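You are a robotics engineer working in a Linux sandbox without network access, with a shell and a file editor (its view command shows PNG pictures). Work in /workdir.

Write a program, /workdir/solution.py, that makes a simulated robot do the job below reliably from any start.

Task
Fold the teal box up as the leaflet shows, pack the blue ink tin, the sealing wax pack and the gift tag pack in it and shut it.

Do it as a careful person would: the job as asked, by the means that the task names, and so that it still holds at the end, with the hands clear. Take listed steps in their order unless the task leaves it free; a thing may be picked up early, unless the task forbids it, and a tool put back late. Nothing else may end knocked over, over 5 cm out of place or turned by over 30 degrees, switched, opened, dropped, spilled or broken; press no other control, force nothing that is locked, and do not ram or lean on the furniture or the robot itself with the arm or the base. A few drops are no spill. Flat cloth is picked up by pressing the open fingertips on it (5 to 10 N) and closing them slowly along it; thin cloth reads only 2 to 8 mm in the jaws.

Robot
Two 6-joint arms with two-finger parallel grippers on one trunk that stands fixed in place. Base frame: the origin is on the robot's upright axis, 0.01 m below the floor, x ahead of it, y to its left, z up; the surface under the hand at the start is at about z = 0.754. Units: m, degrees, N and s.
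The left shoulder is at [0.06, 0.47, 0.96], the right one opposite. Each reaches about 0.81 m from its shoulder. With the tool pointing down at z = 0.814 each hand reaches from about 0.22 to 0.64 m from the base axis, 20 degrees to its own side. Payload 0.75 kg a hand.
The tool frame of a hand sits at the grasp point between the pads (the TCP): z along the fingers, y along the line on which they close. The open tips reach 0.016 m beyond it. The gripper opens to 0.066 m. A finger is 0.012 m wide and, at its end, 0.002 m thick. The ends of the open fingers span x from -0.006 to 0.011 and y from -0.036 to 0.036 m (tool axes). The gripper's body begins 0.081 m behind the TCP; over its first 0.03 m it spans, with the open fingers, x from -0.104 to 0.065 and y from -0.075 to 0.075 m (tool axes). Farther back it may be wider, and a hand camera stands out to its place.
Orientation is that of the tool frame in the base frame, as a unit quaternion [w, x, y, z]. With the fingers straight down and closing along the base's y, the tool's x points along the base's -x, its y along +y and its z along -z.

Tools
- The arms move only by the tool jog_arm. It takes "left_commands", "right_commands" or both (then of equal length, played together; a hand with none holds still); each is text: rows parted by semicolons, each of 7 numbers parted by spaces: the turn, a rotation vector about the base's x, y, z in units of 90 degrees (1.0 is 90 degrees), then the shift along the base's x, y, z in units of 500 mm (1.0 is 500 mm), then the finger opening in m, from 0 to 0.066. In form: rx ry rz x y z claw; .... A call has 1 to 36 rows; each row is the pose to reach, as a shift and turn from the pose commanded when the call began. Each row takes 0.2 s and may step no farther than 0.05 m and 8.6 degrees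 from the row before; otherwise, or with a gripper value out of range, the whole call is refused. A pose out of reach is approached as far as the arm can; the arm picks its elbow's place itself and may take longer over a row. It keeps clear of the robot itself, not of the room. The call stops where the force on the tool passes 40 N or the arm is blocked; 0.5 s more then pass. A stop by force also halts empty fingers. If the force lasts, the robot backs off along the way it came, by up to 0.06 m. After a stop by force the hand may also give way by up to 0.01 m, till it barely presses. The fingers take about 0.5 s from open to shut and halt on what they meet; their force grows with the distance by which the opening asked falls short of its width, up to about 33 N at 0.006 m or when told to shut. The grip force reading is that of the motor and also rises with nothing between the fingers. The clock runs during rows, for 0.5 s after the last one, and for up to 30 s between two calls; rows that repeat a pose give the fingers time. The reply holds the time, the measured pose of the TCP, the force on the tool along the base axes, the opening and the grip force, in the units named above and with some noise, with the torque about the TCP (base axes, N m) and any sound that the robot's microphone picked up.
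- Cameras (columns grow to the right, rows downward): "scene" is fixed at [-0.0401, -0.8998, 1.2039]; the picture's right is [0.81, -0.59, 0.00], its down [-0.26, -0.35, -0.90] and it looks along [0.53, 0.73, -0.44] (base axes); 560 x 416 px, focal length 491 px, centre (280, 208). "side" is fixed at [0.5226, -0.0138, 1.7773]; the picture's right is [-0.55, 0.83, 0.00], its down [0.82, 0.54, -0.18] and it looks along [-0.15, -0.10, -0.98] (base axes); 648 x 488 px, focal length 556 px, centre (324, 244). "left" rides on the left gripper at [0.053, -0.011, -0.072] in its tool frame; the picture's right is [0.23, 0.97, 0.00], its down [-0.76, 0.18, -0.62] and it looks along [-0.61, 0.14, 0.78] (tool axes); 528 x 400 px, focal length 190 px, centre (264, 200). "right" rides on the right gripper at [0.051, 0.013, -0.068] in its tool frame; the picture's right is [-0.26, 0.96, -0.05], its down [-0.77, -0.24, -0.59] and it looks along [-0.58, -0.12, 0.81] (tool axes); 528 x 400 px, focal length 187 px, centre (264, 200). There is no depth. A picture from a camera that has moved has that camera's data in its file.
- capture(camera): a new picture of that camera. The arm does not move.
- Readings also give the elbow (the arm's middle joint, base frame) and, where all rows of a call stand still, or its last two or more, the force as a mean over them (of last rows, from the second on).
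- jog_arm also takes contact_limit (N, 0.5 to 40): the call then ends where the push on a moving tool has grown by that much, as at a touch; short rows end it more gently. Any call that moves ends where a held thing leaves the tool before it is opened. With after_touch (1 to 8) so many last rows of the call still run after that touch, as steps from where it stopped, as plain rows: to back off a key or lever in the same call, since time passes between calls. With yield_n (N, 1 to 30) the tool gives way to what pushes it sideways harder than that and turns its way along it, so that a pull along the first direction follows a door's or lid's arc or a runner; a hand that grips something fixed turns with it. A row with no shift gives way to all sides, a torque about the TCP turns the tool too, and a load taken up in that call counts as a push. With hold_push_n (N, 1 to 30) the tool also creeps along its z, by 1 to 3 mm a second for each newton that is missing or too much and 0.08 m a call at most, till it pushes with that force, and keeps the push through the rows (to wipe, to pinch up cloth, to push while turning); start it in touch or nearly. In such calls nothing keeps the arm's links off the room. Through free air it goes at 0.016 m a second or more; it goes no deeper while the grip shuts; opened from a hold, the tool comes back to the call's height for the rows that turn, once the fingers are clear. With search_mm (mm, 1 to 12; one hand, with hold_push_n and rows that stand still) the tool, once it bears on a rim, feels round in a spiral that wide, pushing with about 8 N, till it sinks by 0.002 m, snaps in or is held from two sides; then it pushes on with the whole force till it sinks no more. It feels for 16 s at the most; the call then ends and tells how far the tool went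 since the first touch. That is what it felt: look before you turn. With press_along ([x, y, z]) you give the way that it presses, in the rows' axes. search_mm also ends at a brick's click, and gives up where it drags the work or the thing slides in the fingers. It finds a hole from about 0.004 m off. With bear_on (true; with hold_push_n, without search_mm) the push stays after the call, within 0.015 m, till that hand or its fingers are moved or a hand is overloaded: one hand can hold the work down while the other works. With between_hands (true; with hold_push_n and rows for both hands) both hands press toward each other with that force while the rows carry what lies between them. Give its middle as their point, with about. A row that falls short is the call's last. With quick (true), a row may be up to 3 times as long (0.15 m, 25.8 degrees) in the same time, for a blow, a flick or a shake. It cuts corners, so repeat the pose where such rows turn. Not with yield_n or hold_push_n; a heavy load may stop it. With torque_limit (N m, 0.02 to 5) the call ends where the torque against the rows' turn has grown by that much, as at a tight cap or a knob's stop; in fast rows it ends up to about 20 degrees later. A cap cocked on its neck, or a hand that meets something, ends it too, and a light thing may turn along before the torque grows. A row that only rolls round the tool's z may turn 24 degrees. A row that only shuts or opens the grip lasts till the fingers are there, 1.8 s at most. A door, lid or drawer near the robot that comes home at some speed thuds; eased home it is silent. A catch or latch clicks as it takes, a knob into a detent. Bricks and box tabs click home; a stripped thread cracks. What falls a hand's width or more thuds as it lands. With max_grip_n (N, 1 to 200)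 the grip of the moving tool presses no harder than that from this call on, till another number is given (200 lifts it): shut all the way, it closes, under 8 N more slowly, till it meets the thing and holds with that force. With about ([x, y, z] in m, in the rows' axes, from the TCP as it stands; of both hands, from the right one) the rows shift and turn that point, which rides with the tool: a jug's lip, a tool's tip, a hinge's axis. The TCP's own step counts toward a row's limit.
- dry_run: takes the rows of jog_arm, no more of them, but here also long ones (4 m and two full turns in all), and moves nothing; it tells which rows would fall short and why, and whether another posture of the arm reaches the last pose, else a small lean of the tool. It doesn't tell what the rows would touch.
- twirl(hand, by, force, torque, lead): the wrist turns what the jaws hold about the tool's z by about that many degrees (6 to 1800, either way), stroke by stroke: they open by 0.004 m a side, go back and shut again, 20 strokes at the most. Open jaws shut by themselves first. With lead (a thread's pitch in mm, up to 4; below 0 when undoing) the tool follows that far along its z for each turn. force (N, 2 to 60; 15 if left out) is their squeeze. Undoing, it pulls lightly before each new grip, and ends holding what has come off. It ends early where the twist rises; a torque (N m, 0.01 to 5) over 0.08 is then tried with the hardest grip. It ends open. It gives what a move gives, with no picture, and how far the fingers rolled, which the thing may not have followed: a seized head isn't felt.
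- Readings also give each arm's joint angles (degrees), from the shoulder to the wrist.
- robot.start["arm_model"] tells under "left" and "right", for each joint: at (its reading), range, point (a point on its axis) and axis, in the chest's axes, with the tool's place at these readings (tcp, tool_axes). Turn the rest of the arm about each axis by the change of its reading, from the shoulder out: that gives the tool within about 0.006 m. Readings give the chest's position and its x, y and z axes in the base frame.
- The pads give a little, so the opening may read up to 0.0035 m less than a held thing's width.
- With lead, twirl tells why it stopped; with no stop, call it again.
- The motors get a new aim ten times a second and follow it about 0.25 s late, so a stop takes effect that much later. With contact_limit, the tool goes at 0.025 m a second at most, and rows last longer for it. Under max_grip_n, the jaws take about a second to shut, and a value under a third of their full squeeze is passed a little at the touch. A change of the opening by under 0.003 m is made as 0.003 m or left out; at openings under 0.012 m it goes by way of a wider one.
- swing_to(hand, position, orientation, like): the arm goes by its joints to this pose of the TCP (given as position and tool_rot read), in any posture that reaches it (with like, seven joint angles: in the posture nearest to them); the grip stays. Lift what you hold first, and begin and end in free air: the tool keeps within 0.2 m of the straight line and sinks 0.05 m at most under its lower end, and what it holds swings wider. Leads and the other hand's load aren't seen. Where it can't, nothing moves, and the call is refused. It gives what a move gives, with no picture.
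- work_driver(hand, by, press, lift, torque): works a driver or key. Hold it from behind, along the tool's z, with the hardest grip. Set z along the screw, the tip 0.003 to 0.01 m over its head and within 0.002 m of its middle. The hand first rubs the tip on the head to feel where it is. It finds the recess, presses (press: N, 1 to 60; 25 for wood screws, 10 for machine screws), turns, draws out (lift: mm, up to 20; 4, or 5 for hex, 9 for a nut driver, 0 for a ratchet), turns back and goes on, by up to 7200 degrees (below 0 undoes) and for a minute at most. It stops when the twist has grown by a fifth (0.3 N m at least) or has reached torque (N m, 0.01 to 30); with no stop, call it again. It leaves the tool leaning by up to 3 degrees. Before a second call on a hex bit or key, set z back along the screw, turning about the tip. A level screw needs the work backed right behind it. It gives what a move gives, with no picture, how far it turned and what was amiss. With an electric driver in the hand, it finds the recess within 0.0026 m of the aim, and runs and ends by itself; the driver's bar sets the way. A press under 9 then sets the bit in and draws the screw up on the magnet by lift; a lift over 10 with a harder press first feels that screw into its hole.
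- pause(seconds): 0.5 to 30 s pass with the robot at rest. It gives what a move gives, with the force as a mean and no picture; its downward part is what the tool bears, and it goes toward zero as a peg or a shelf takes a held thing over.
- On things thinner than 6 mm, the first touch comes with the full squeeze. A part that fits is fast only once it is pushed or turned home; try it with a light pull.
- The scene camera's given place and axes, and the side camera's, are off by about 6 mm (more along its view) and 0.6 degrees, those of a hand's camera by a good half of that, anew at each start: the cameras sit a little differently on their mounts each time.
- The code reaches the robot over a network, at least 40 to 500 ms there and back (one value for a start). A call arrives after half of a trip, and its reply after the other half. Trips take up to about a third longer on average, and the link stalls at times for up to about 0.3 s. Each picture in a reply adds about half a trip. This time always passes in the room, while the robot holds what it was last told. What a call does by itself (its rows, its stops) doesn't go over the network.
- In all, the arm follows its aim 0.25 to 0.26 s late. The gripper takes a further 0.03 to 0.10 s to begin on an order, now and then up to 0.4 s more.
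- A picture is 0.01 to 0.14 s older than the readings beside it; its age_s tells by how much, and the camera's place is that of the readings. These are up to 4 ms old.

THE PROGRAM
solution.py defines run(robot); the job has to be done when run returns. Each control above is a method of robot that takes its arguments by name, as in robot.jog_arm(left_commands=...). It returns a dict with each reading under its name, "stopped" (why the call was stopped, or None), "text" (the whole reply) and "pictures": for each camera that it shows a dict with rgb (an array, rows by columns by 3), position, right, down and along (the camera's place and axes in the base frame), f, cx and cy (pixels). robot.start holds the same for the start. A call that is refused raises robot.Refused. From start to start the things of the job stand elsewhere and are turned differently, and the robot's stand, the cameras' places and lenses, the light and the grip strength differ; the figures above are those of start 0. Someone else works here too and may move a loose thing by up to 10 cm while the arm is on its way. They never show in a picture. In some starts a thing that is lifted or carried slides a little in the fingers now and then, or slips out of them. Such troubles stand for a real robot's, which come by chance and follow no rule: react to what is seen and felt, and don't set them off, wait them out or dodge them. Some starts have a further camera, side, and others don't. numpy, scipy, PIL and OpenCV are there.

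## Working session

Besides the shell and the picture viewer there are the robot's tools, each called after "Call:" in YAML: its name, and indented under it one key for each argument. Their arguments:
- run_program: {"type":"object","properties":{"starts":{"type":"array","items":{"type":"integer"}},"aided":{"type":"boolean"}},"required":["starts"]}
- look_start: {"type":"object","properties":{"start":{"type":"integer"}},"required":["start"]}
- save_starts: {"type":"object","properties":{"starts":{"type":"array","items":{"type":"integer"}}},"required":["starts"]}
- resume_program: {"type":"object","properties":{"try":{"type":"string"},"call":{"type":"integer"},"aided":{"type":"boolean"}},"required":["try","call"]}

Start 0 reads:
t: 0.0
left_position: [0.3491, 0.053, 1.0121]
left_tool_rot: [-0.007, 0.002, 1.0, 0.01]
left_contact_force: [0.2, -0.6, -0.3]
left_ft_torque: [0.02, -0.01, 0.0]
left_width: 0.0659
left_grasp_force: 0.1
left_joint angles: [55.3, 33.2, 0.0, 50.4, 0.0, 97.8, 55.0]
left_elbow: [0.1821, 0.2939, 1.178]
right_position: [0.3095, -0.1713, 1.0543]
right_tool_rot: [-0.008, -0.003, 1.0, -0.008]
right_contact_force: [0.6, 0.1, -0.3]
right_ft_torque: [0.01, -0.02, 0.0]
right_width: 0.0659
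right_grasp_force: 0.1
right_joint angles: [50.1, 6.6, 0.0, 82.9, 0.1, 91.8, 49.8]
right_elbow: [0.12, -0.398, 1.2508]
chest position: [-0.0001, 0.0002, 0.9599]
chest axes: [[1.0, 0.0001, 0.0], [-0.0001, 1.0, 0.0], [0.0, 0.0, 1.0]]
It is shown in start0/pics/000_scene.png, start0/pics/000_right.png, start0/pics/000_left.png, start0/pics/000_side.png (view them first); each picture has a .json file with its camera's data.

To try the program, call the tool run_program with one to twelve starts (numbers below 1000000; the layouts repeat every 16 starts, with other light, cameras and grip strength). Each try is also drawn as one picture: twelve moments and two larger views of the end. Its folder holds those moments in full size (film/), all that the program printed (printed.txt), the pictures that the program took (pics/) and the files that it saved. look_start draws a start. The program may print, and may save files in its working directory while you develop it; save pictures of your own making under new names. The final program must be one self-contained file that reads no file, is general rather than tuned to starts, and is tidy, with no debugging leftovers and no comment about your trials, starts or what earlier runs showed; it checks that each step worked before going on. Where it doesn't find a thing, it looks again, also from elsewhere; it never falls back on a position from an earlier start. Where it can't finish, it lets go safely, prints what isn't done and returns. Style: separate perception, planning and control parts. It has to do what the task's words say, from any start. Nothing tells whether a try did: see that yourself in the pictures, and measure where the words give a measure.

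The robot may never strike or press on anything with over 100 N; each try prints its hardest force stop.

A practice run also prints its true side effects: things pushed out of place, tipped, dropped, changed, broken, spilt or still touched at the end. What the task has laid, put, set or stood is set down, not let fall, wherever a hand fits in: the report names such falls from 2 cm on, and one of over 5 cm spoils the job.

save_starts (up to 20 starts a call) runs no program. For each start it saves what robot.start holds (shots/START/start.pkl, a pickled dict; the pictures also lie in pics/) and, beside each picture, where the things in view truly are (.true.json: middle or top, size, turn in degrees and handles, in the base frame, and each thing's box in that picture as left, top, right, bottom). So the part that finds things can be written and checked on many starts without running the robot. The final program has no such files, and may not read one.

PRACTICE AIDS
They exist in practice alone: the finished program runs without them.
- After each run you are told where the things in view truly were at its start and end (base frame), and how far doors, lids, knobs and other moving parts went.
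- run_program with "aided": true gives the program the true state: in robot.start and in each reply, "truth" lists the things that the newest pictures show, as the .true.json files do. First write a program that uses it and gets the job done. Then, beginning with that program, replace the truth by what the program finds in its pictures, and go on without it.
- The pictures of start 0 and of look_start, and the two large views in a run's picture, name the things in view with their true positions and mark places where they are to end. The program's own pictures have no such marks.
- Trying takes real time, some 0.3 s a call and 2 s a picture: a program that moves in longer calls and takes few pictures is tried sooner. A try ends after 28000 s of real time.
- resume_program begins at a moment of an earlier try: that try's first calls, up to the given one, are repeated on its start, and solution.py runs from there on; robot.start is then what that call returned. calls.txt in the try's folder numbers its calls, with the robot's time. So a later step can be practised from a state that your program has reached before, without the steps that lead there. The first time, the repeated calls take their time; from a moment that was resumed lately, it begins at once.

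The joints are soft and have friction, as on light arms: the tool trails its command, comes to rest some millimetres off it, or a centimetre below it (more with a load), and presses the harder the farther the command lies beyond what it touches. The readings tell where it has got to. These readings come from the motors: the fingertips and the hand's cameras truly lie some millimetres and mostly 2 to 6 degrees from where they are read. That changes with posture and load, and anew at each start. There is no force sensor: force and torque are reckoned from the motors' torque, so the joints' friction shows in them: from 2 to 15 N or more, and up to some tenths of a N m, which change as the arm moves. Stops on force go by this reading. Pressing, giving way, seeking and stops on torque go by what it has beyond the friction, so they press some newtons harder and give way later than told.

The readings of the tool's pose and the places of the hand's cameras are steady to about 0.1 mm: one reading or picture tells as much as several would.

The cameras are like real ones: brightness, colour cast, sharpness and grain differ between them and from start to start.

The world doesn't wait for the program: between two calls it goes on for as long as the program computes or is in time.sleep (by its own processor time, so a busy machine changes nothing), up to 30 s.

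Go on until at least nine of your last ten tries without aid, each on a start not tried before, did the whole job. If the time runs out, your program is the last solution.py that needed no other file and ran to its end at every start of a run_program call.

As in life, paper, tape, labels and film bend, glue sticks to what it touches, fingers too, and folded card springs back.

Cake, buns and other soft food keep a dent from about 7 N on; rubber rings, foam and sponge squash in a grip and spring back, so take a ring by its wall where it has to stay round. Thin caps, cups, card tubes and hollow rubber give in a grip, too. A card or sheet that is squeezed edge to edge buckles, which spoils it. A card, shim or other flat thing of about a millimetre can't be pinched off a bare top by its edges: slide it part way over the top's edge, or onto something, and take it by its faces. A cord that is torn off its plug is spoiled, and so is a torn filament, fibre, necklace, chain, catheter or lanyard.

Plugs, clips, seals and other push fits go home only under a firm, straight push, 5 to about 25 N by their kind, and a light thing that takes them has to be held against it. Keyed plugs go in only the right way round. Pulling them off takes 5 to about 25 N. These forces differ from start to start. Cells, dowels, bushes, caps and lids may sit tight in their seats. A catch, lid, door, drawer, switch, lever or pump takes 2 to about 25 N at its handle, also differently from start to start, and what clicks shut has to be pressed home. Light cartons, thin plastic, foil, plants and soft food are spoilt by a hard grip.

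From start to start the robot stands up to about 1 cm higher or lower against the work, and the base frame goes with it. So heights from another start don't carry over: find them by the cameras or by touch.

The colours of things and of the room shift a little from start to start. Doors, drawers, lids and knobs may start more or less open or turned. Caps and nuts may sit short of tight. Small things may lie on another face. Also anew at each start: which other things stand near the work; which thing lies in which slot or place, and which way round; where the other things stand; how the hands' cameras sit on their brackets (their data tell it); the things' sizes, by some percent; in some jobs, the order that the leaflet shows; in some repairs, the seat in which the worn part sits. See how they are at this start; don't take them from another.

```bash
cd /workdir; ls -laR . | head -50; cat start0/pics/*.json | head -100; nproc; free -g
```

```text
.:
total 16
drwxr-xr-x  4 agent agent 4096 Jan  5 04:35 .
drwxr-xr-x 22 root  root  4096 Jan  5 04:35 ..
drwxr-xr-x  2 agent agent 4096 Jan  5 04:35 pics
drwxr-xr-x  3 agent agent 4096 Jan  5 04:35 start0

./pics:
total 8
drwxr-xr-x 2 agent agent 4096 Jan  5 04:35 .
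drwxr-xr-x 4 agent agent 4096 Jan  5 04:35 ..

./start0:
total 12
drwxr-xr-x 3 agent agent 4096 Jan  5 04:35 .
drwxr-xr-x 4 agent agent 4096 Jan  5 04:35 ..
drwxr-xr-x 2 agent agent 4096 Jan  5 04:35 pics

./start0/pics:
total 1412
drwxr-xr-x 2 agent agent   4096 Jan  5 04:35 .
drwxr-xr-x 3 agent agent   4096 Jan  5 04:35 ..
-rw-r--r-- 1 agent agent    197 Jan  1  1970 000_left.json
-rw-r--r-- 1 agent agent 297256 Jan  1  1970 000_left.png
-rw-r--r-- 1 agent agent    197 Jan  1  1970 000_right.json
-rw-r--r-- 1 agent agent 317504 Jan  1  1970 000_right.png
-rw-r--r-- 1 agent agent    200 Jan  1  1970 000_scene.json
-rw-r--r-- 1 agent agent 368298 Jan  1  1970 000_scene.png
-rw-r--r-- 1 agent agent    198 Jan  1  1970 000_side.json
-rw-r--r-- 1 agent agent 430111 Jan  1  1970 000_side.png
{"position": [0.298, 0.0404, 1.0844], "right": [-0.2258, 0.9738, 0.0235], "down": [0.7708, 0.1639, 0.6155], "along": [0.5957, 0.1571, -0.7877], "f": 189.7, "cx": 264.0, "cy": 200.0, "age_s": 0.044}{"position": [0.2598, -0.1578, 1.1224], "right": [0.2601, 0.9651, 0.031], "down": [0.7836, -0.2297, 0.5772], "along": [0.5642, -0.1258, -0.816], "f": 186.6, "cx": 264.0, "cy": 200.0, "age_s": 0.03}{"position": [-0.0401, -0.8998, 1.2039], "right": [0.8092, -0.5875, 0.0], "down": [-0.2558, -0.3523, -0.9003], "along": [0.5289, 0.7285, -0.4353], "f": 491.3, "cx": 280.0, "cy": 208.0, "age_s": 0.086}{"position": [0.5226, -0.0138, 1.7773], "right": [-0.5528, 0.8333, 0.0], "down": [0.8202, 0.544, -0.1769], "along": [-0.1475, -0.0978, -0.9842], "f": 556.3, "cx": 324.0, "cy": 244.0, "age_s": 0.105}2
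               total        used        free      shared  buff/cache   available
Mem:               3           0           3           0           0           3
Swap:              0           0           0
```

View /workdir/start0/pics/000_scene.png

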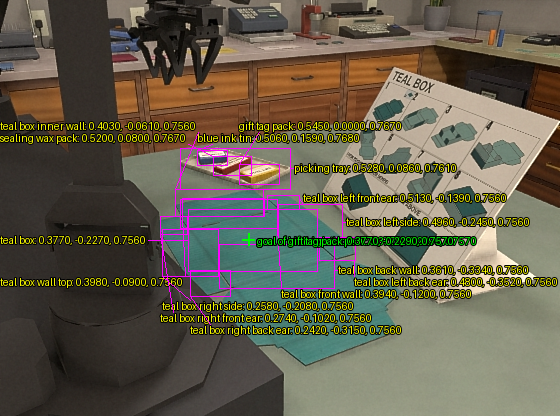

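View /workdir/start0/pics/000_side.png

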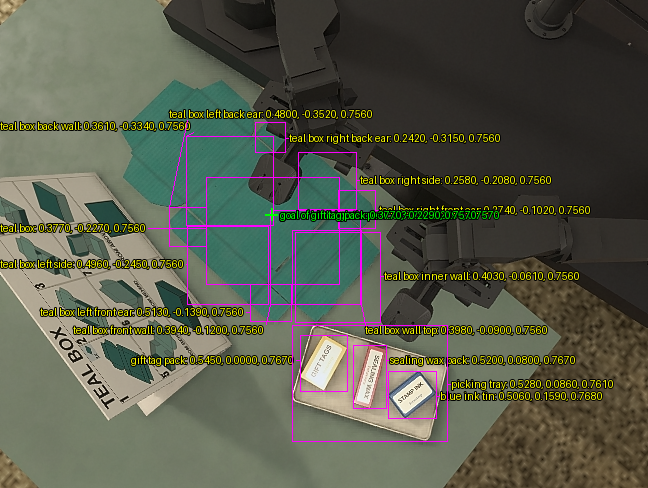

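View /workdir/start0/pics/000_left.png

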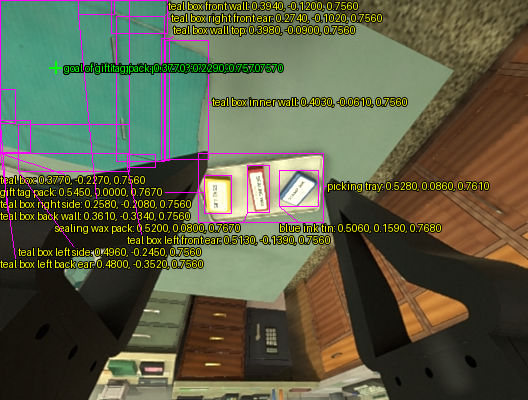

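View /workdir/start0/pics/000_right.png

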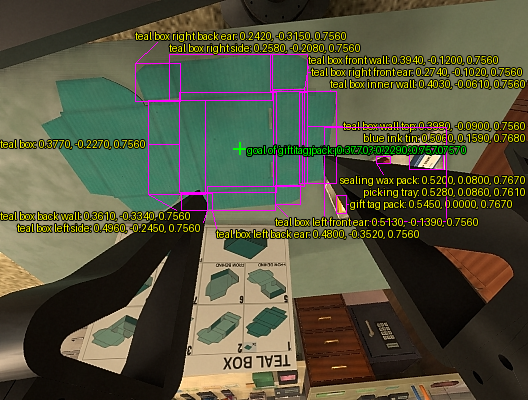

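Call:
save_starts:
  starts: [0,1,2,3,4,5,6,7,8,9,10,11,12,13,14,15]

```text
shots/0: start.pkl, pics/000_scene.true.json, pics/000_right.true.json, pics/000_left.true.json, pics/000_side.true.json
shots/1: start.pkl, pics/000_scene.true.json, pics/000_right.true.json, pics/000_left.true.json, pics/000_side.true.json
shots/2: start.pkl, pics/000_scene.true.json, pics/000_right.true.json, pics/000_left.true.json, pics/000_side.true.json
shots/3: start.pkl, pics/000_scene.true.json, pics/000_right.true.json, pics/000_left.true.json, pics/000_side.true.json
shots/4: start.pkl, pics/000_scene.true.json, pics/000_right.true.json, pics/000_left.true.json, pics/000_side.true.json
shots/5: start.pkl, pics/000_scene.true.json, pics/000_right.true.json, pics/000_left.true.json, pics/000_side.true.json
shots/6: start.pkl, pics/000_scene.true.json, pics/000_right.true.json, pics/000_left.true.json, pics/000_side.true.json
shots/7: start.pkl, pics/000_scene.true.json, pics/000_right.true.json, pics/000_left.true.json, pics/000_side.true.json
shots/8: start.pkl, pics/000_scene.true.json, pics/000_right.true.json, pics/000_left.true.json, pics/000_side.true.json
shots/9: start.pkl, pics/000_scene.true.json, pics/000_right.true.json, pics/000_left.true.json, pics/000_side.true.json
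shots/10: start.pkl, pics/000_scene.true.json, pics/000_right.true.json, pics/000_left.true.json, pics/000_side.true.json
shots/11: start.pkl, pics/000_scene.true.json, pics/000_right.true.json, pics/000_left.true.json, pics/000_side.true.json
shots/12: start.pkl, pics/000_scene.true.json, pics/000_right.true.json, pics/000_left.true.json, pics/000_side.true.json
shots/13: start.pkl, pics/000_scene.true.json, pics/000_right.true.json, pics/000_left.true.json, pics/000_side.true.json
shots/14: start.pkl, pics/000_scene.true.json, pics/000_right.true.json, pics/000_left.true.json, pics/000_side.true.json
shots/15: start.pkl, pics/000_scene.true.json, pics/000_right.true.json, pics/000_left.true.json, pics/000_side.true.json
```

```bash
cd /workdir; ls -la shots/0 shots/0/pics pics; cat shots/0/pics/000_side.true.json; python3 -c "
import pickle
d=pickle.load(open('shots/0/start.pkl','rb'))
for k,v in d.items():
    if k!='pictures': print(k, v)
for k,v in d['pictures'].items():
    print(k, {a:(b if a!='rgb' else b.shape) for a,b in v.items()})
"
```

```text
pics:
total 8
drwxr-xr-x 2 agent agent 4096 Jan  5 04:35 .
drwxr-xr-x 5 agent agent 4096 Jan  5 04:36 ..

shots/0:
total 2864
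drwxr-xr-x  3 agent agent    4096 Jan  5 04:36 .
drwxr-xr-x 18 agent agent    4096 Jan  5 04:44 ..
drwxr-xr-x  2 agent agent    4096 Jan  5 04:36 pics
-rw-r--r--  1 agent agent 2919792 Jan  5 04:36 start.pkl

shots/0/pics:
total 1368
drwxr-xr-x 2 agent agent   4096 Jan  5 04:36 .
drwxr-xr-x 3 agent agent   4096 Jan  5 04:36 ..
-rw-r--r-- 1 agent agent    197 Jan  1  1970 000_left.json
-rw-r--r-- 1 agent agent 279760 Jan  1  1970 000_left.png
-rw-r--r-- 1 agent agent   3270 Jan  1  1970 000_left.true.json
-rw-r--r-- 1 agent agent    197 Jan  1  1970 000_right.json
-rw-r--r-- 1 agent agent 300982 Jan  1  1970 000_right.png
-rw-r--r-- 1 agent agent   3313 Jan  1  1970 000_right.true.json
-rw-r--r-- 1 agent agent    200 Jan  1  1970 000_scene.json
-rw-r--r-- 1 agent agent 355075 Jan  1  1970 000_scene.png
-rw-r--r-- 1 agent agent   3321 Jan  1  1970 000_scene.true.json
-rw-r--r-- 1 agent agent    198 Jan  1  1970 000_side.json
-rw-r--r-- 1 agent agent 415403 Jan  1  1970 000_side.png
-rw-r--r-- 1 agent agent   3321 Jan  1  1970 000_side.true.json
{"time_s": 0.0, "things": [{"name": "teal box", "centre": [0.377, -0.227, 0.756], "size": [0.188, 0.163, 0.003], "yaw": 171.0, "tilt": 0, "foot_top_z": [0.754, 0.757], "box": [206, 177, 339, 284]}, {"name": "blue ink tin", "centre": [0.506, 0.159, 0.768], "size": [0.071, 0.049, 0.019], "yaw": 160.0, "tilt": 0, "foot_top_z": [0.759, 0.778], "box": [388, 371, 436, 418]}, {"name": "teal box inside", "top": [0.377, -0.229, 0.757], "size": [0.161, 0.126], "yaw": 171.0}, {"name": "sealing wax pack", "centre": [0.52, 0.08, 0.767], "size": [0.104, 0.031, 0.017], "yaw": 17.0, "tilt": 0, "foot_top_z": [0.759, 0.776], "box": [353, 345, 386, 408]}, {"name": "gift tag pack", "centre": [0.545, 0.0, 0.767], "size": [0.084, 0.048, 0.017], "yaw": -176.0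, "tilt": 0, "foot_top_z": [0.759, 0.775], "box": [300, 335, 347, 391]}, {"name": "teal box inner wall", "centre": [0.403, -0.061, 0.756], "handles": [[0.406, -0.043, 0.756]], "moves": "turns", "axis": [0.99, -0.15, 0.0], "pivot": [0.399, -0.087, 0.756], "now": -0.0, "shut_open": [90.0, 0.0], "box": [295, 232, 380, 322]}, {"name": "teal box wall top", "centre": [0.398, -0.09, 0.756], "moves": "turns", "axis": [0.99, -0.15, 0.0], "pivot": [0.398, -0.094, 0.756], "now": -0.0, "shut_open": [90.0, 0.0], "box": [292, 230, 361, 304]}, {"name": "teal box right side", "centre": [0.258, -0.208, 0.756], "moves": "turns", "axis": [0.15, 0.99, 0.0], "pivot": [0.284, -0.213, 0.756], "now": 0.0, "shut_open": [90.0, 0.0], "box": [298, 152, 356, 209]}, {"name": "teal box right front ear", "centre": [0.274, -0.102, 0.756], "handles": [[0.282, -0.081, 0.756]], "moves": "turns", "axis": [0.99, -0.15, 0.0], "pivot": [0.269, -0.131, 0.756], "now": -0.0, "shut_open": [90.0, 0.0], "box": [338, 190, 375, 228]}, {"name": "picking tray", "centre": [0.528, 0.086, 0.761], "size": [0.139, 0.25, 0.013], "yaw": -163.0, "tilt": 0, "foot_top_z": [0.754, 0.767], "box": [292, 325, 447, 441]}, {"name": "teal box front wall", "centre": [0.394, -0.12, 0.756], "moves": "turns", "axis": [0.99, -0.15, 0.0], "pivot": [0.39, -0.146, 0.756], "now": -0.0, "shut_open": [90.0, 0.0], "box": [270, 210, 360, 304]}, {"name": "teal box right back ear", "centre": [0.242, -0.315, 0.756], "handles": [[0.242, -0.338, 0.756]], "moves": "turns", "axis": [-0.99, 0.15, 0.0], "pivot": [0.245, -0.286, 0.756], "now": 0.0, "shut_open": [90.0, 0.0], "box": [255, 122, 285, 152]}, {"name": "teal box back wall", "centre": [0.361, -0.334, 0.756], "moves": "turns", "axis": [-0.99, 0.15, 0.0], "pivot": [0.365, -0.308, 0.756], "now": -0.0, "shut_open":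 [90.0, 0.0], "box": [186, 136, 273, 225]}, {"name": "teal box left front ear", "centre": [0.513, -0.139, 0.756], "handles": [[0.506, -0.115, 0.756]], "moves": "turns", "axis": [0.99, -0.15, 0.0], "pivot": [0.509, -0.168, 0.756], "now": -0.0, "shut_open": [90.0, 0.0], "box": [250, 284, 291, 321]}, {"name": "teal box left side", "centre": [0.496, -0.245, 0.756], "moves": "turns", "axis": [-0.15, -0.99, 0.0], "pivot": [0.47, -0.241, 0.756], "now": 0.0, "shut_open": [90.0, 0.0], "box": [187, 226, 268, 304]}, {"name": "teal box left back ear", "centre": [0.48, -0.352, 0.756], "handles": [[0.466, -0.372, 0.756]], "moves": "turns", "axis": [-0.99, 0.15, 0.0], "pivot": [0.485, -0.323, 0.756], "now": 0.0, "shut_open": [90.0, 0.0], "box": [169, 207, 206, 246]}]}stopped None
text t: 0.0
left_position: [0.3491, 0.053, 1.0121]
left_tool_rot: [-0.007, 0.002, 1.0, 0.01]
left_contact_force: [0.2, -0.6, -0.3]
left_ft_torque: [0.02, -0.01, 0.0]
left_width: 0.0659
left_grasp_force: 0.1
left_joint angles: [55.3, 33.2, 0.0, 50.4, 0.0, 97.8, 55.0]
left_elbow: [0.1821, 0.2939, 1.178]
right_position: [0.3095, -0.1713, 1.0543]
right_tool_rot: [-0.008, -0.003, 1.0, -0.008]
right_contact_force: [0.6, 0.1, -0.3]
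right_ft_torque: [0.01, -0.02, 0.0]
right_width: 0.0659
right_grasp_force: 0.1
right_joint angles: [50.1, 6.6, 0.0, 82.9, 0.1, 91.8, 49.8]
right_elbow: [0.12, -0.398, 1.2508]
chest position: [-0.0001, 0.0002, 0.9599]
chest axes: [[1.0, 0.0001, 0.0], [-0.0001, 1.0, 0.0], [0.0, 0.0, 1.0]]
t 0.0
left_position [0.3491, 0.053, 1.0121]
left_tool_rot [-0.007, 0.002, 1.0, 0.01]
left_contact_force [0.2, -0.6, -0.3]
left_ft_torque [0.02, -0.01, 0.0]
left_width 0.0659
left_grasp_force 0.1
left_joint angles [55.3, 33.2, 0.0, 50.4, 0.0, 97.8, 55.0]
left_elbow [0.1821, 0.2939, 1.178]
right_position [0.3095, -0.1713, 1.0543]
right_tool_rot [-0.008, -0.003, 1.0, -0.008]
right_contact_force [0.6, 0.1, -0.3]
right_ft_torque [0.01, -0.02, 0.0]
right_width 0.0659
right_grasp_force 0.1
right_joint angles [50.1, 6.6, 0.0, 82.9, 0.1, 91.8, 49.8]
right_elbow [0.12, -0.398, 1.2508]
chest position [-0.0001, 0.0002, 0.9599]
chest axes [[1.0, 0.0001, 0.0], [-0.0001, 1.0, 0.0], [0.0, 0.0, 1.0]]
arm_model {'left': {'at': [55.28, 33.22, 0.0, 50.38, 0.04, 97.79, 55.01], 'range': [[-175.0, 175.0], [-104.0, 70.0], [0.0, 0.0], [2.0, 178.0], [-175.0, 175.0], [-105.0, 126.0], [-175.0, 175.0]], 'point': [[0.06, 0.47, -0.0481], [0.06, 0.47, 0.0], [0.06, 0.47, 0.0], [0.182, 0.294, 0.2184], [0.2952, 0.1306, 0.2406], [0.3518, 0.0489, 0.2518], [0.3503, 0.051, 0.1471]], 'axis': [[0.0, 0.0, -1.0], [0.8219, 0.5696, 0.0], [0.0, 0.0, 0.0], [0.8219, 0.5696, 0.0], [-0.566, 0.8168, -0.1114], [0.822, 0.5695, -0.0008], [0.0144, -0.0195, 0.9997]], 'slides': [False, False, False, False, False, False, False], 'tcp': [0.349, 0.0528, 0.0521], 'tool_axes': [[-0.9999, 0.0039, 0.0137], [0.0042, 0.9998, 0.0194], [-0.0136, 0.0195, -0.9997]]}, 'right': {'at': [50.06, 6.58, 0.0, 82.86, 0.13, 91.81, 49.76], 'range': [[-175.0, 175.0], [-104.0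, 70.0], [0.0, 0.0], [2.0, 178.0], [-175.0, 175.0], [-105.0, 126.0], [-175.0, 175.0]], 'point': [[0.06, -0.47, -0.048], [0.06, -0.47, 0.0], [0.06, -0.47, 0.0], [0.12, -0.3983, 0.2912], [0.2484, -0.2449, 0.2931], [0.3126, -0.1683, 0.2941], [0.311, -0.1699, 0.1894]], 'axis': [[0.0, 0.0, 1.0], [-0.7668, 0.6419, 0.0], [0.0, 0.0, 0.0], [-0.7668, 0.6419, 0.0], [0.6419, 0.7667, 0.0097], [-0.7668, 0.6419, 0.0022], [-0.0157, -0.0153, -0.9998]], 'slides': [False, False, False, False, False, False, False], 'tcp': [0.3096, -0.1713, 0.0944], 'tool_axes': [[-0.9999, -0.0045, 0.015], [-0.0047, 0.9999, -0.0152], [-0.0149, -0.0153, -0.9998]]}}
scene {'position': array([-0.0401, -0.8998,  1.2039]), 'right': array([ 0.8092, -0.5875,  0.    ]), 'down': array([-0.2558, -0.3523, -0.9003]), 'along': array([ 0.5289,  0.7285, -0.4353]), 'f': 491.3, 'cx': 280.0, 'cy': 208.0, 'age_s': 0.086, 'rgb': (416, 560, 3)}
right {'position': array([ 0.2598, -0.1578,  1.1224]), 'right': array([0.2601, 0.9651, 0.031 ]), 'down': array([ 0.7836, -0.2297,  0.5772]), 'along': array([ 0.5642, -0.1258, -0.816 ]), 'f': 186.6, 'cx': 264.0, 'cy': 200.0, 'age_s': 0.03, 'rgb': (400, 528, 3)}
left {'position': array([0.298 , 0.0404, 1.0844]), 'right': array([-0.2258,  0.9738,  0.0235]), 'down': array([0.7708, 0.1639, 0.6155]), 'along': array([ 0.5957,  0.1571, -0.7877]), 'f': 189.7, 'cx': 264.0, 'cy': 200.0, 'age_s': 0.044, 'rgb': (400, 528, 3)}
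side {'position': array([ 0.5226, -0.0138,  1.7773]), 'right': array([-0.5528,  0.8333,  0.    ]), 'down': array([ 0.8202,  0.544 , -0.1769]), 'along': array([-0.1475, -0.0978, -0.9842]), 'f': 556.3, 'cx': 324.0, 'cy': 244.0, 'age_s': 0.105, 'rgb': (488, 648, 3)}
```

```bash
cd /workdir; mkdir -p tmp; python3 -c "
import pickle,json,glob
from PIL import Image
import numpy as np
for cam in ['side','scene','right','left']:
    ims=[Image.open(f'shots/{i}/pics/000_{cam}.png') for i in range(16)]
    print([im.size for im in ims][:16])
    W,H=480,360
    S=Image.new('RGB',(W*4,H*4))
    for i,im in enumerate(ims): S.paste(im.resize((W,H)),((i%4)*W,(i//4)*H))
    S.save(f'tmp/all_{cam}.png')
for i in range(16):
    T={}
    for f in glob.glob(f'shots/{i}/pics/*.true.json'):
        for t in json.load(open(f))['things']: T[t['name']]=t
    print(i)
    for n,t in T.items():
        if 'size' in t: print('   ',n,t.get('centre',t.get('top')),t['size'],t['yaw'],t.get('foot_top_z'))
    print('   ',[n for n,t in T.items() if 'size' not in t])
"
```

```text
[(648, 488), (648, 488), (648, 488), (648, 488), (648, 488), (648, 488), (648, 488), (648, 488), (648, 488), (648, 488), (648, 488), (648, 488), (648, 488), (648, 488), (648, 488), (648, 488)]
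[(560, 416), (560, 416), (560, 416), (560, 416), (560, 416), (560, 416), (560, 416), (560, 416), (560, 416), (560, 416), (560, 416), (560, 416), (560, 416), (560, 416), (560, 416), (560, 416)]
[(528, 400), (528, 400), (528, 400), (528, 400), (528, 400), (528, 400), (528, 400), (528, 400), (528, 400), (528, 400), (528, 400), (528, 400), (528, 400), (528, 400), (528, 400), (528, 400)]
[(528, 400), (528, 400), (528, 400), (528, 400), (528, 400), (528, 400), (528, 400), (528, 400), (528, 400), (528, 400), (528, 400), (528, 400), (528, 400), (528, 400), (528, 400), (528, 400)]
0
    teal box [0.377, -0.227, 0.756] [0.188, 0.163, 0.003] 171.0 [0.754, 0.757]
    blue ink tin [0.506, 0.159, 0.768] [0.071, 0.049, 0.019] 160.0 [0.759, 0.778]
    teal box inside [0.377, -0.229, 0.757] [0.161, 0.126] 171.0 None
    sealing wax pack [0.52, 0.08, 0.767] [0.104, 0.031, 0.017] 17.0 [0.759, 0.776]
    gift tag pack [0.545, 0.0, 0.767] [0.084, 0.048, 0.017] -176.0 [0.759, 0.775]
    picking tray [0.528, 0.086, 0.761] [0.139, 0.25, 0.013] -163.0 [0.754, 0.767]
    ['teal box inner wall', 'teal box wall top', 'teal box right side', 'teal box right front ear', 'teal box front wall', 'teal box right back ear', 'teal box back wall', 'teal box left front ear', 'teal box left side', 'teal box left back ear']
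1
    teal box [0.333, -0.059, 0.753] [0.188, 0.163, 0.003] -173.0 [0.752, 0.755]
    blue ink tin [0.344, 0.212, 0.765] [0.072, 0.049, 0.018] 32.0 [0.756, 0.774]
    teal box inside [0.333, -0.061, 0.755] [0.161, 0.126] -173.0 None
    sealing wax pack [0.328, 0.29, 0.766] [0.098, 0.03, 0.019] -6.0 [0.756, 0.775]
    gift tag pack [0.337, 0.364, 0.764] [0.079, 0.046, 0.017] 171.0 [0.756, 0.773]
    picking tray [0.342, 0.292, 0.758] [0.161, 0.26, 0.013] -7.0 [0.752, 0.765]
    ['teal box front wall', 'teal box wall top', 'teal box left front ear', 'teal box inner wall', 'teal box left side', 'teal box right front ear', 'teal box right side', 'teal box back wall', 'teal box left back ear', 'teal box right back ear']
2
    teal box [0.352, -0.146, 0.738] [0.188, 0.163, 0.003] -175.0 [0.737, 0.74]
    blue ink tin [0.332, 0.157, 0.75] [0.074, 0.051, 0.018] 83.0 [0.74, 0.759]
    teal box inside [0.352, -0.147, 0.74] [0.161, 0.126] -175.0 None
    sealing wax pack [0.401, 0.175, 0.75] [0.099, 0.03, 0.019] -64.0 [0.74, 0.759]
    gift tag pack [0.463, 0.219, 0.749] [0.084, 0.048, 0.017] 37.0 [0.74, 0.758]
    picking tray [0.402, 0.184, 0.742] [0.146, 0.27, 0.011] -70.0 [0.737, 0.748]
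    ['teal box right side', 'teal box right front ear', 'teal box front wall', 'teal box wall top', 'teal box inner wall', 'teal box right back ear', 'teal box back wall', 'teal box left side', 'teal box left front ear', 'teal box left back ear']
3
    teal box [0.402, -0.086, 0.737] [0.188, 0.163, 0.003] -164.0 [0.735, 0.738]
    blue ink tin [0.257, 0.215, 0.749] [0.075, 0.051, 0.019] -42.0 [0.739, 0.758]
    teal box inside [0.403, -0.088, 0.738] [0.161, 0.126] -164.0 None
    sealing wax pack [0.343, 0.232, 0.749] [0.105, 0.032, 0.019] 142.0 [0.739, 0.759]
    gift tag pack [0.414, 0.246, 0.748] [0.08, 0.046, 0.017] -34.0 [0.739, 0.756]
    picking tray [0.327, 0.24, 0.741] [0.15, 0.287, 0.012] -86.0 [0.735, 0.747]
    desk calendar [0.648, 0.422, 0.83] [0.16, 0.05, 0.19] 118.0 [0.735, 0.925]
    ['teal box right side', 'teal box right front ear', 'teal box front wall', 'teal box right back ear', 'teal box back wall', 'teal box wall top', 'teal box inner wall', 'teal box left side', 'teal box left front ear']
4
    teal box [0.403, -0.13, 0.749] [0.188, 0.163, 0.003] -171.0 [0.748, 0.751]
    blue ink tin [0.604, 0.186, 0.761] [0.066, 0.045, 0.018] 173.0 [0.752, 0.77]
    teal box inside [0.403, -0.132, 0.751] [0.161, 0.126] -171.0 None
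    sealing wax pack [0.493, 0.182, 0.761] [0.098, 0.029, 0.017] -75.0 [0.752, 0.769]
    gift tag pack [0.409, 0.169, 0.761] [0.075, 0.043, 0.017] -96.0 [0.752, 0.769]
    picking tray [0.514, 0.173, 0.754] [0.144, 0.265, 0.013] -92.0 [0.748, 0.76]
    ['teal box right side', 'teal box right front ear', 'teal box front wall', 'teal box right back ear', 'teal box wall top', 'teal box back wall', 'teal box inner wall', 'teal box left side', 'teal box left front ear', 'teal box left back ear']
5
    teal box [0.326, 0.043, 0.744] [0.188, 0.163, 0.003] -176.0 [0.742, 0.745]
    blue ink tin [0.216, 0.352, 0.755] [0.069, 0.048, 0.017] 50.0 [0.746, 0.763]
    teal box inside [0.326, 0.041, 0.745] [0.161, 0.126] -176.0 None
    sealing wax pack [0.283, 0.338, 0.756] [0.101, 0.03, 0.018] 83.0 [0.746, 0.765]
    gift tag pack [0.37, 0.342, 0.755] [0.076, 0.044, 0.018] 6.0 [0.746, 0.764]
    ['teal box right side', 'teal box back wall', 'teal box right back ear', 'teal box front wall', 'teal box right front ear', 'teal box wall top', 'teal box left side', 'teal box inner wall', 'teal box left back ear', 'teal box left front ear', 'teal box lid']
6
    teal box [0.338, -0.087, 0.747] [0.188, 0.163, 0.003] 179.0 [0.746, 0.749]
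    blue ink tin [0.278, 0.371, 0.758] [0.073, 0.05, 0.017] 64.0 [0.75, 0.767]
    teal box inside [0.338, -0.089, 0.749] [0.161, 0.126] 179.0 None
    sealing wax pack [0.282, 0.289, 0.76] [0.1, 0.03, 0.019] -143.0 [0.75, 0.769]
    gift tag pack [0.306, 0.208, 0.758] [0.081, 0.047, 0.017] -105.0 [0.75, 0.767]
    picking tray [0.306, 0.282, 0.752] [0.155, 0.273, 0.013] 2.0 [0.746, 0.759]
    box leaflet [0.61, -0.037, 0.878] [0.42, 0.193, 0.265] -98.0 [0.746, 1.011]
    ['teal box front wall', 'teal box wall top', 'teal box inner wall', 'teal box left side', 'teal box left front ear', 'teal box right side', 'teal box right front ear', 'teal box back wall', 'teal box left back ear']
7
    teal box [0.454, -0.204, 0.75] [0.188, 0.163, 0.003] 173.0 [0.749, 0.752]
    blue ink tin [0.536, 0.052, 0.762] [0.069, 0.047, 0.018] -168.0 [0.753, 0.771]
    teal box inside [0.453, -0.205, 0.752] [0.161, 0.126] 173.0 None
    sealing wax pack [0.526, 0.165, 0.763] [0.097, 0.029, 0.019] 176.0 [0.753, 0.773]
    gift tag pack [0.509, 0.238, 0.762] [0.075, 0.043, 0.019] -3.0 [0.753, 0.772]
    picking tray [0.518, 0.139, 0.755] [0.142, 0.263, 0.013] 6.0 [0.749, 0.762]
    ['teal box right side', 'teal box right front ear', 'teal box right back ear', 'teal box inner wall', 'teal box front wall', 'teal box wall top', 'teal box back wall', 'teal box right lid wing', 'teal box left side', 'teal box left front ear']
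8
    teal box [0.396, -0.152, 0.744] [0.188, 0.163, 0.003] -171.0 [0.743, 0.746]
    blue ink tin [0.536, 0.102, 0.756] [0.07, 0.048, 0.018] 77.0 [0.747, 0.765]
    teal box inside [0.397, -0.153, 0.746] [0.161, 0.126] -171.0 None
    sealing wax pack [0.481, 0.188, 0.756] [0.097, 0.029, 0.018] -142.0 [0.747, 0.765]
    gift tag pack [0.46, 0.256, 0.756] [0.081, 0.047, 0.018] 52.0 [0.747, 0.765]
    picking tray [0.485, 0.175, 0.749] [0.139, 0.271, 0.013] 26.0 [0.743, 0.756]
    ['teal box front wall', 'teal box right side', 'teal box right front ear', 'teal box wall top', 'teal box inner wall', 'teal box back wall', 'teal box right back ear', 'teal box left side', 'teal box left front ear', 'teal box left back ear']
9
    teal box [0.362, -0.08, 0.746] [0.188, 0.163, 0.003] 177.0 [0.745, 0.748]
    blue ink tin [0.417, 0.364, 0.758] [0.07, 0.048, 0.019] -131.0 [0.749, 0.768]
    teal box inside [0.362, -0.082, 0.748] [0.161, 0.126] 177.0 None
    sealing wax pack [0.404, 0.287, 0.757] [0.104, 0.031, 0.017] -38.0 [0.749, 0.766]
    gift tag pack [0.366, 0.241, 0.759] [0.08, 0.046, 0.019] -41.0 [0.749, 0.768]
    picking tray [0.404, 0.287, 0.751] [0.144, 0.265, 0.012] 153.0 [0.745, 0.757]
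    ['teal box front wall', 'teal box right side', 'teal box wall top', 'teal box right front ear', 'teal box back wall', 'teal box left side', 'teal box inner wall', 'teal box left front ear', 'teal box right back ear', 'teal box left back ear']
10
    teal box [0.377, -0.246, 0.746] [0.188, 0.163, 0.003] 176.0 [0.745, 0.748]
    blue ink tin [0.42, 0.008, 0.757] [0.067, 0.046, 0.018] -63.0 [0.749, 0.766]
    teal box inside [0.377, -0.248, 0.748] [0.161, 0.126] 176.0 None
    sealing wax pack [0.436, 0.101, 0.757] [0.097, 0.029, 0.017] -63.0 [0.749, 0.766]
    gift tag pack [0.483, 0.195, 0.758] [0.079, 0.046, 0.019] 155.0 [0.749, 0.768]
    picking tray [0.449, 0.101, 0.751] [0.146, 0.278, 0.011] -27.0 [0.745, 0.756]
    ['teal box back wall', 'teal box left side', 'teal box front wall', 'teal box right side', 'teal box left back ear', 'teal box wall top', 'teal box inner wall', 'teal box left front ear', 'teal box right back ear', 'teal box right front ear']
11
    teal box [0.323, -0.219, 0.74] [0.188, 0.163, 0.003] -178.0 [0.739, 0.742]
    blue ink tin [0.389, 0.219, 0.752] [0.074, 0.051, 0.018] -14.0 [0.743, 0.761]
    teal box inside [0.323, -0.221, 0.742] [0.161, 0.126] -178.0 None
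    sealing wax pack [0.378, 0.134, 0.752] [0.107, 0.032, 0.019] 149.0 [0.743, 0.762]
    gift tag pack [0.356, 0.044, 0.752] [0.082, 0.047, 0.018] 42.0 [0.743, 0.761]
    box leaflet [0.573, -0.361, 0.872] [0.42, 0.193, 0.265] -87.0 [0.739, 1.004]
    picking tray [0.378, 0.134, 0.745] [0.153, 0.278, 0.012] 179.0 [0.739, 0.751]
    ['teal box left back ear', 'teal box left side', 'teal box back wall', 'teal box left lid wing', 'teal box inner wall', 'teal box wall top', 'teal box lid', 'teal box front wall', 'teal box left front ear']
12
    teal box [0.487, -0.076, 0.744] [0.188, 0.163, 0.003] -171.0 [0.743, 0.746]
    blue ink tin [0.481, 0.382, 0.756] [0.067, 0.046, 0.018] -6.0 [0.747, 0.765]
    teal box inside [0.488, -0.078, 0.746] [0.161, 0.126] -171.0 None
    sealing wax pack [0.515, 0.318, 0.755] [0.101, 0.03, 0.017] -175.0 [0.747, 0.764]
    gift tag pack [0.491, 0.237, 0.755] [0.079, 0.045, 0.017] 157.0 [0.747, 0.764]
    picking tray [0.501, 0.322, 0.749] [0.156, 0.257, 0.012] -176.0 [0.743, 0.755]
    brewer water tank [0.742, 0.416, 0.843] [0.1, 0.095, 0.2] 54.0 [0.743, 0.943]
    ['teal box right front ear', 'teal box right side', 'teal box front wall', 'teal box right back ear', 'teal box wall top', 'teal box inner wall', 'teal box back wall', 'teal box right lid wing', 'teal box left front ear']
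13
    teal box [0.271, 0.004, 0.754] [0.188, 0.163, 0.003] -173.0 [0.753, 0.756]
    blue ink tin [0.447, 0.282, 0.766] [0.066, 0.046, 0.018] -120.0 [0.757, 0.775]
    teal box inside [0.272, 0.002, 0.756] [0.161, 0.126] -173.0 None
    sealing wax pack [0.374, 0.307, 0.767] [0.092, 0.028, 0.019] -139.0 [0.757, 0.776]
    gift tag pack [0.291, 0.353, 0.766] [0.08, 0.046, 0.018] -3.0 [0.757, 0.775]
    dish soap [0.537, 0.461, 0.865] [0.078, 0.05, 0.225] 168.0 [0.753, 0.978]
    picking tray [0.364, 0.313, 0.759] [0.155, 0.272, 0.013] 62.0 [0.753, 0.766]
    ['teal box front wall', 'teal box left side', 'teal box wall top', 'teal box left front ear', 'teal box back wall', 'teal box inner wall', 'teal box right side', 'teal box left back ear', 'teal box right back ear']
14
    teal box [0.393, -0.114, 0.753] [0.188, 0.163, 0.003] 177.0 [0.752, 0.755]
    blue ink tin [0.44, 0.197, 0.765] [0.071, 0.049, 0.019] 164.0 [0.756, 0.775]
    teal box inside [0.393, -0.116, 0.755] [0.161, 0.126] 177.0 None
    sealing wax pack [0.513, 0.197, 0.765] [0.1, 0.03, 0.019] -92.0 [0.756, 0.774]
    gift tag pack [0.596, 0.165, 0.764] [0.083, 0.048, 0.017] -107.0 [0.756, 0.773]
    picking tray [0.517, 0.175, 0.758] [0.151, 0.262, 0.012] -106.0 [0.752, 0.764]
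    ['teal box right side', 'teal box front wall', 'teal box right front ear', 'teal box wall top', 'teal box back wall', 'teal box right back ear', 'teal box inner wall', 'teal box left side', 'teal box left front ear', 'teal box left back ear']
15
    teal box [0.361, -0.152, 0.754] [0.188, 0.163, 0.003] 168.0 [0.752, 0.755]
    blue ink tin [0.455, 0.283, 0.765] [0.072, 0.049, 0.018] 53.0 [0.756, 0.774]
    teal box inside [0.361, -0.153, 0.755] [0.161, 0.126] 168.0 None
    sealing wax pack [0.445, 0.186, 0.765] [0.093, 0.028, 0.017] -13.0 [0.756, 0.773]
    gift tag pack [0.422, 0.103, 0.765] [0.077, 0.044, 0.018] 16.0 [0.756, 0.774]
    picking tray [0.438, 0.206, 0.758] [0.161, 0.29, 0.012] -8.0 [0.752, 0.764]
    brewer water tank [0.722, 0.244, 0.852] [0.1, 0.095, 0.2] -68.0 [0.752, 0.952]
    ['teal box inner wall', 'teal box wall top', 'teal box right side', 'teal box right front ear', 'teal box front wall', 'teal box right back ear', 'teal box back wall', 'teal box left front ear', 'teal box left side']
```

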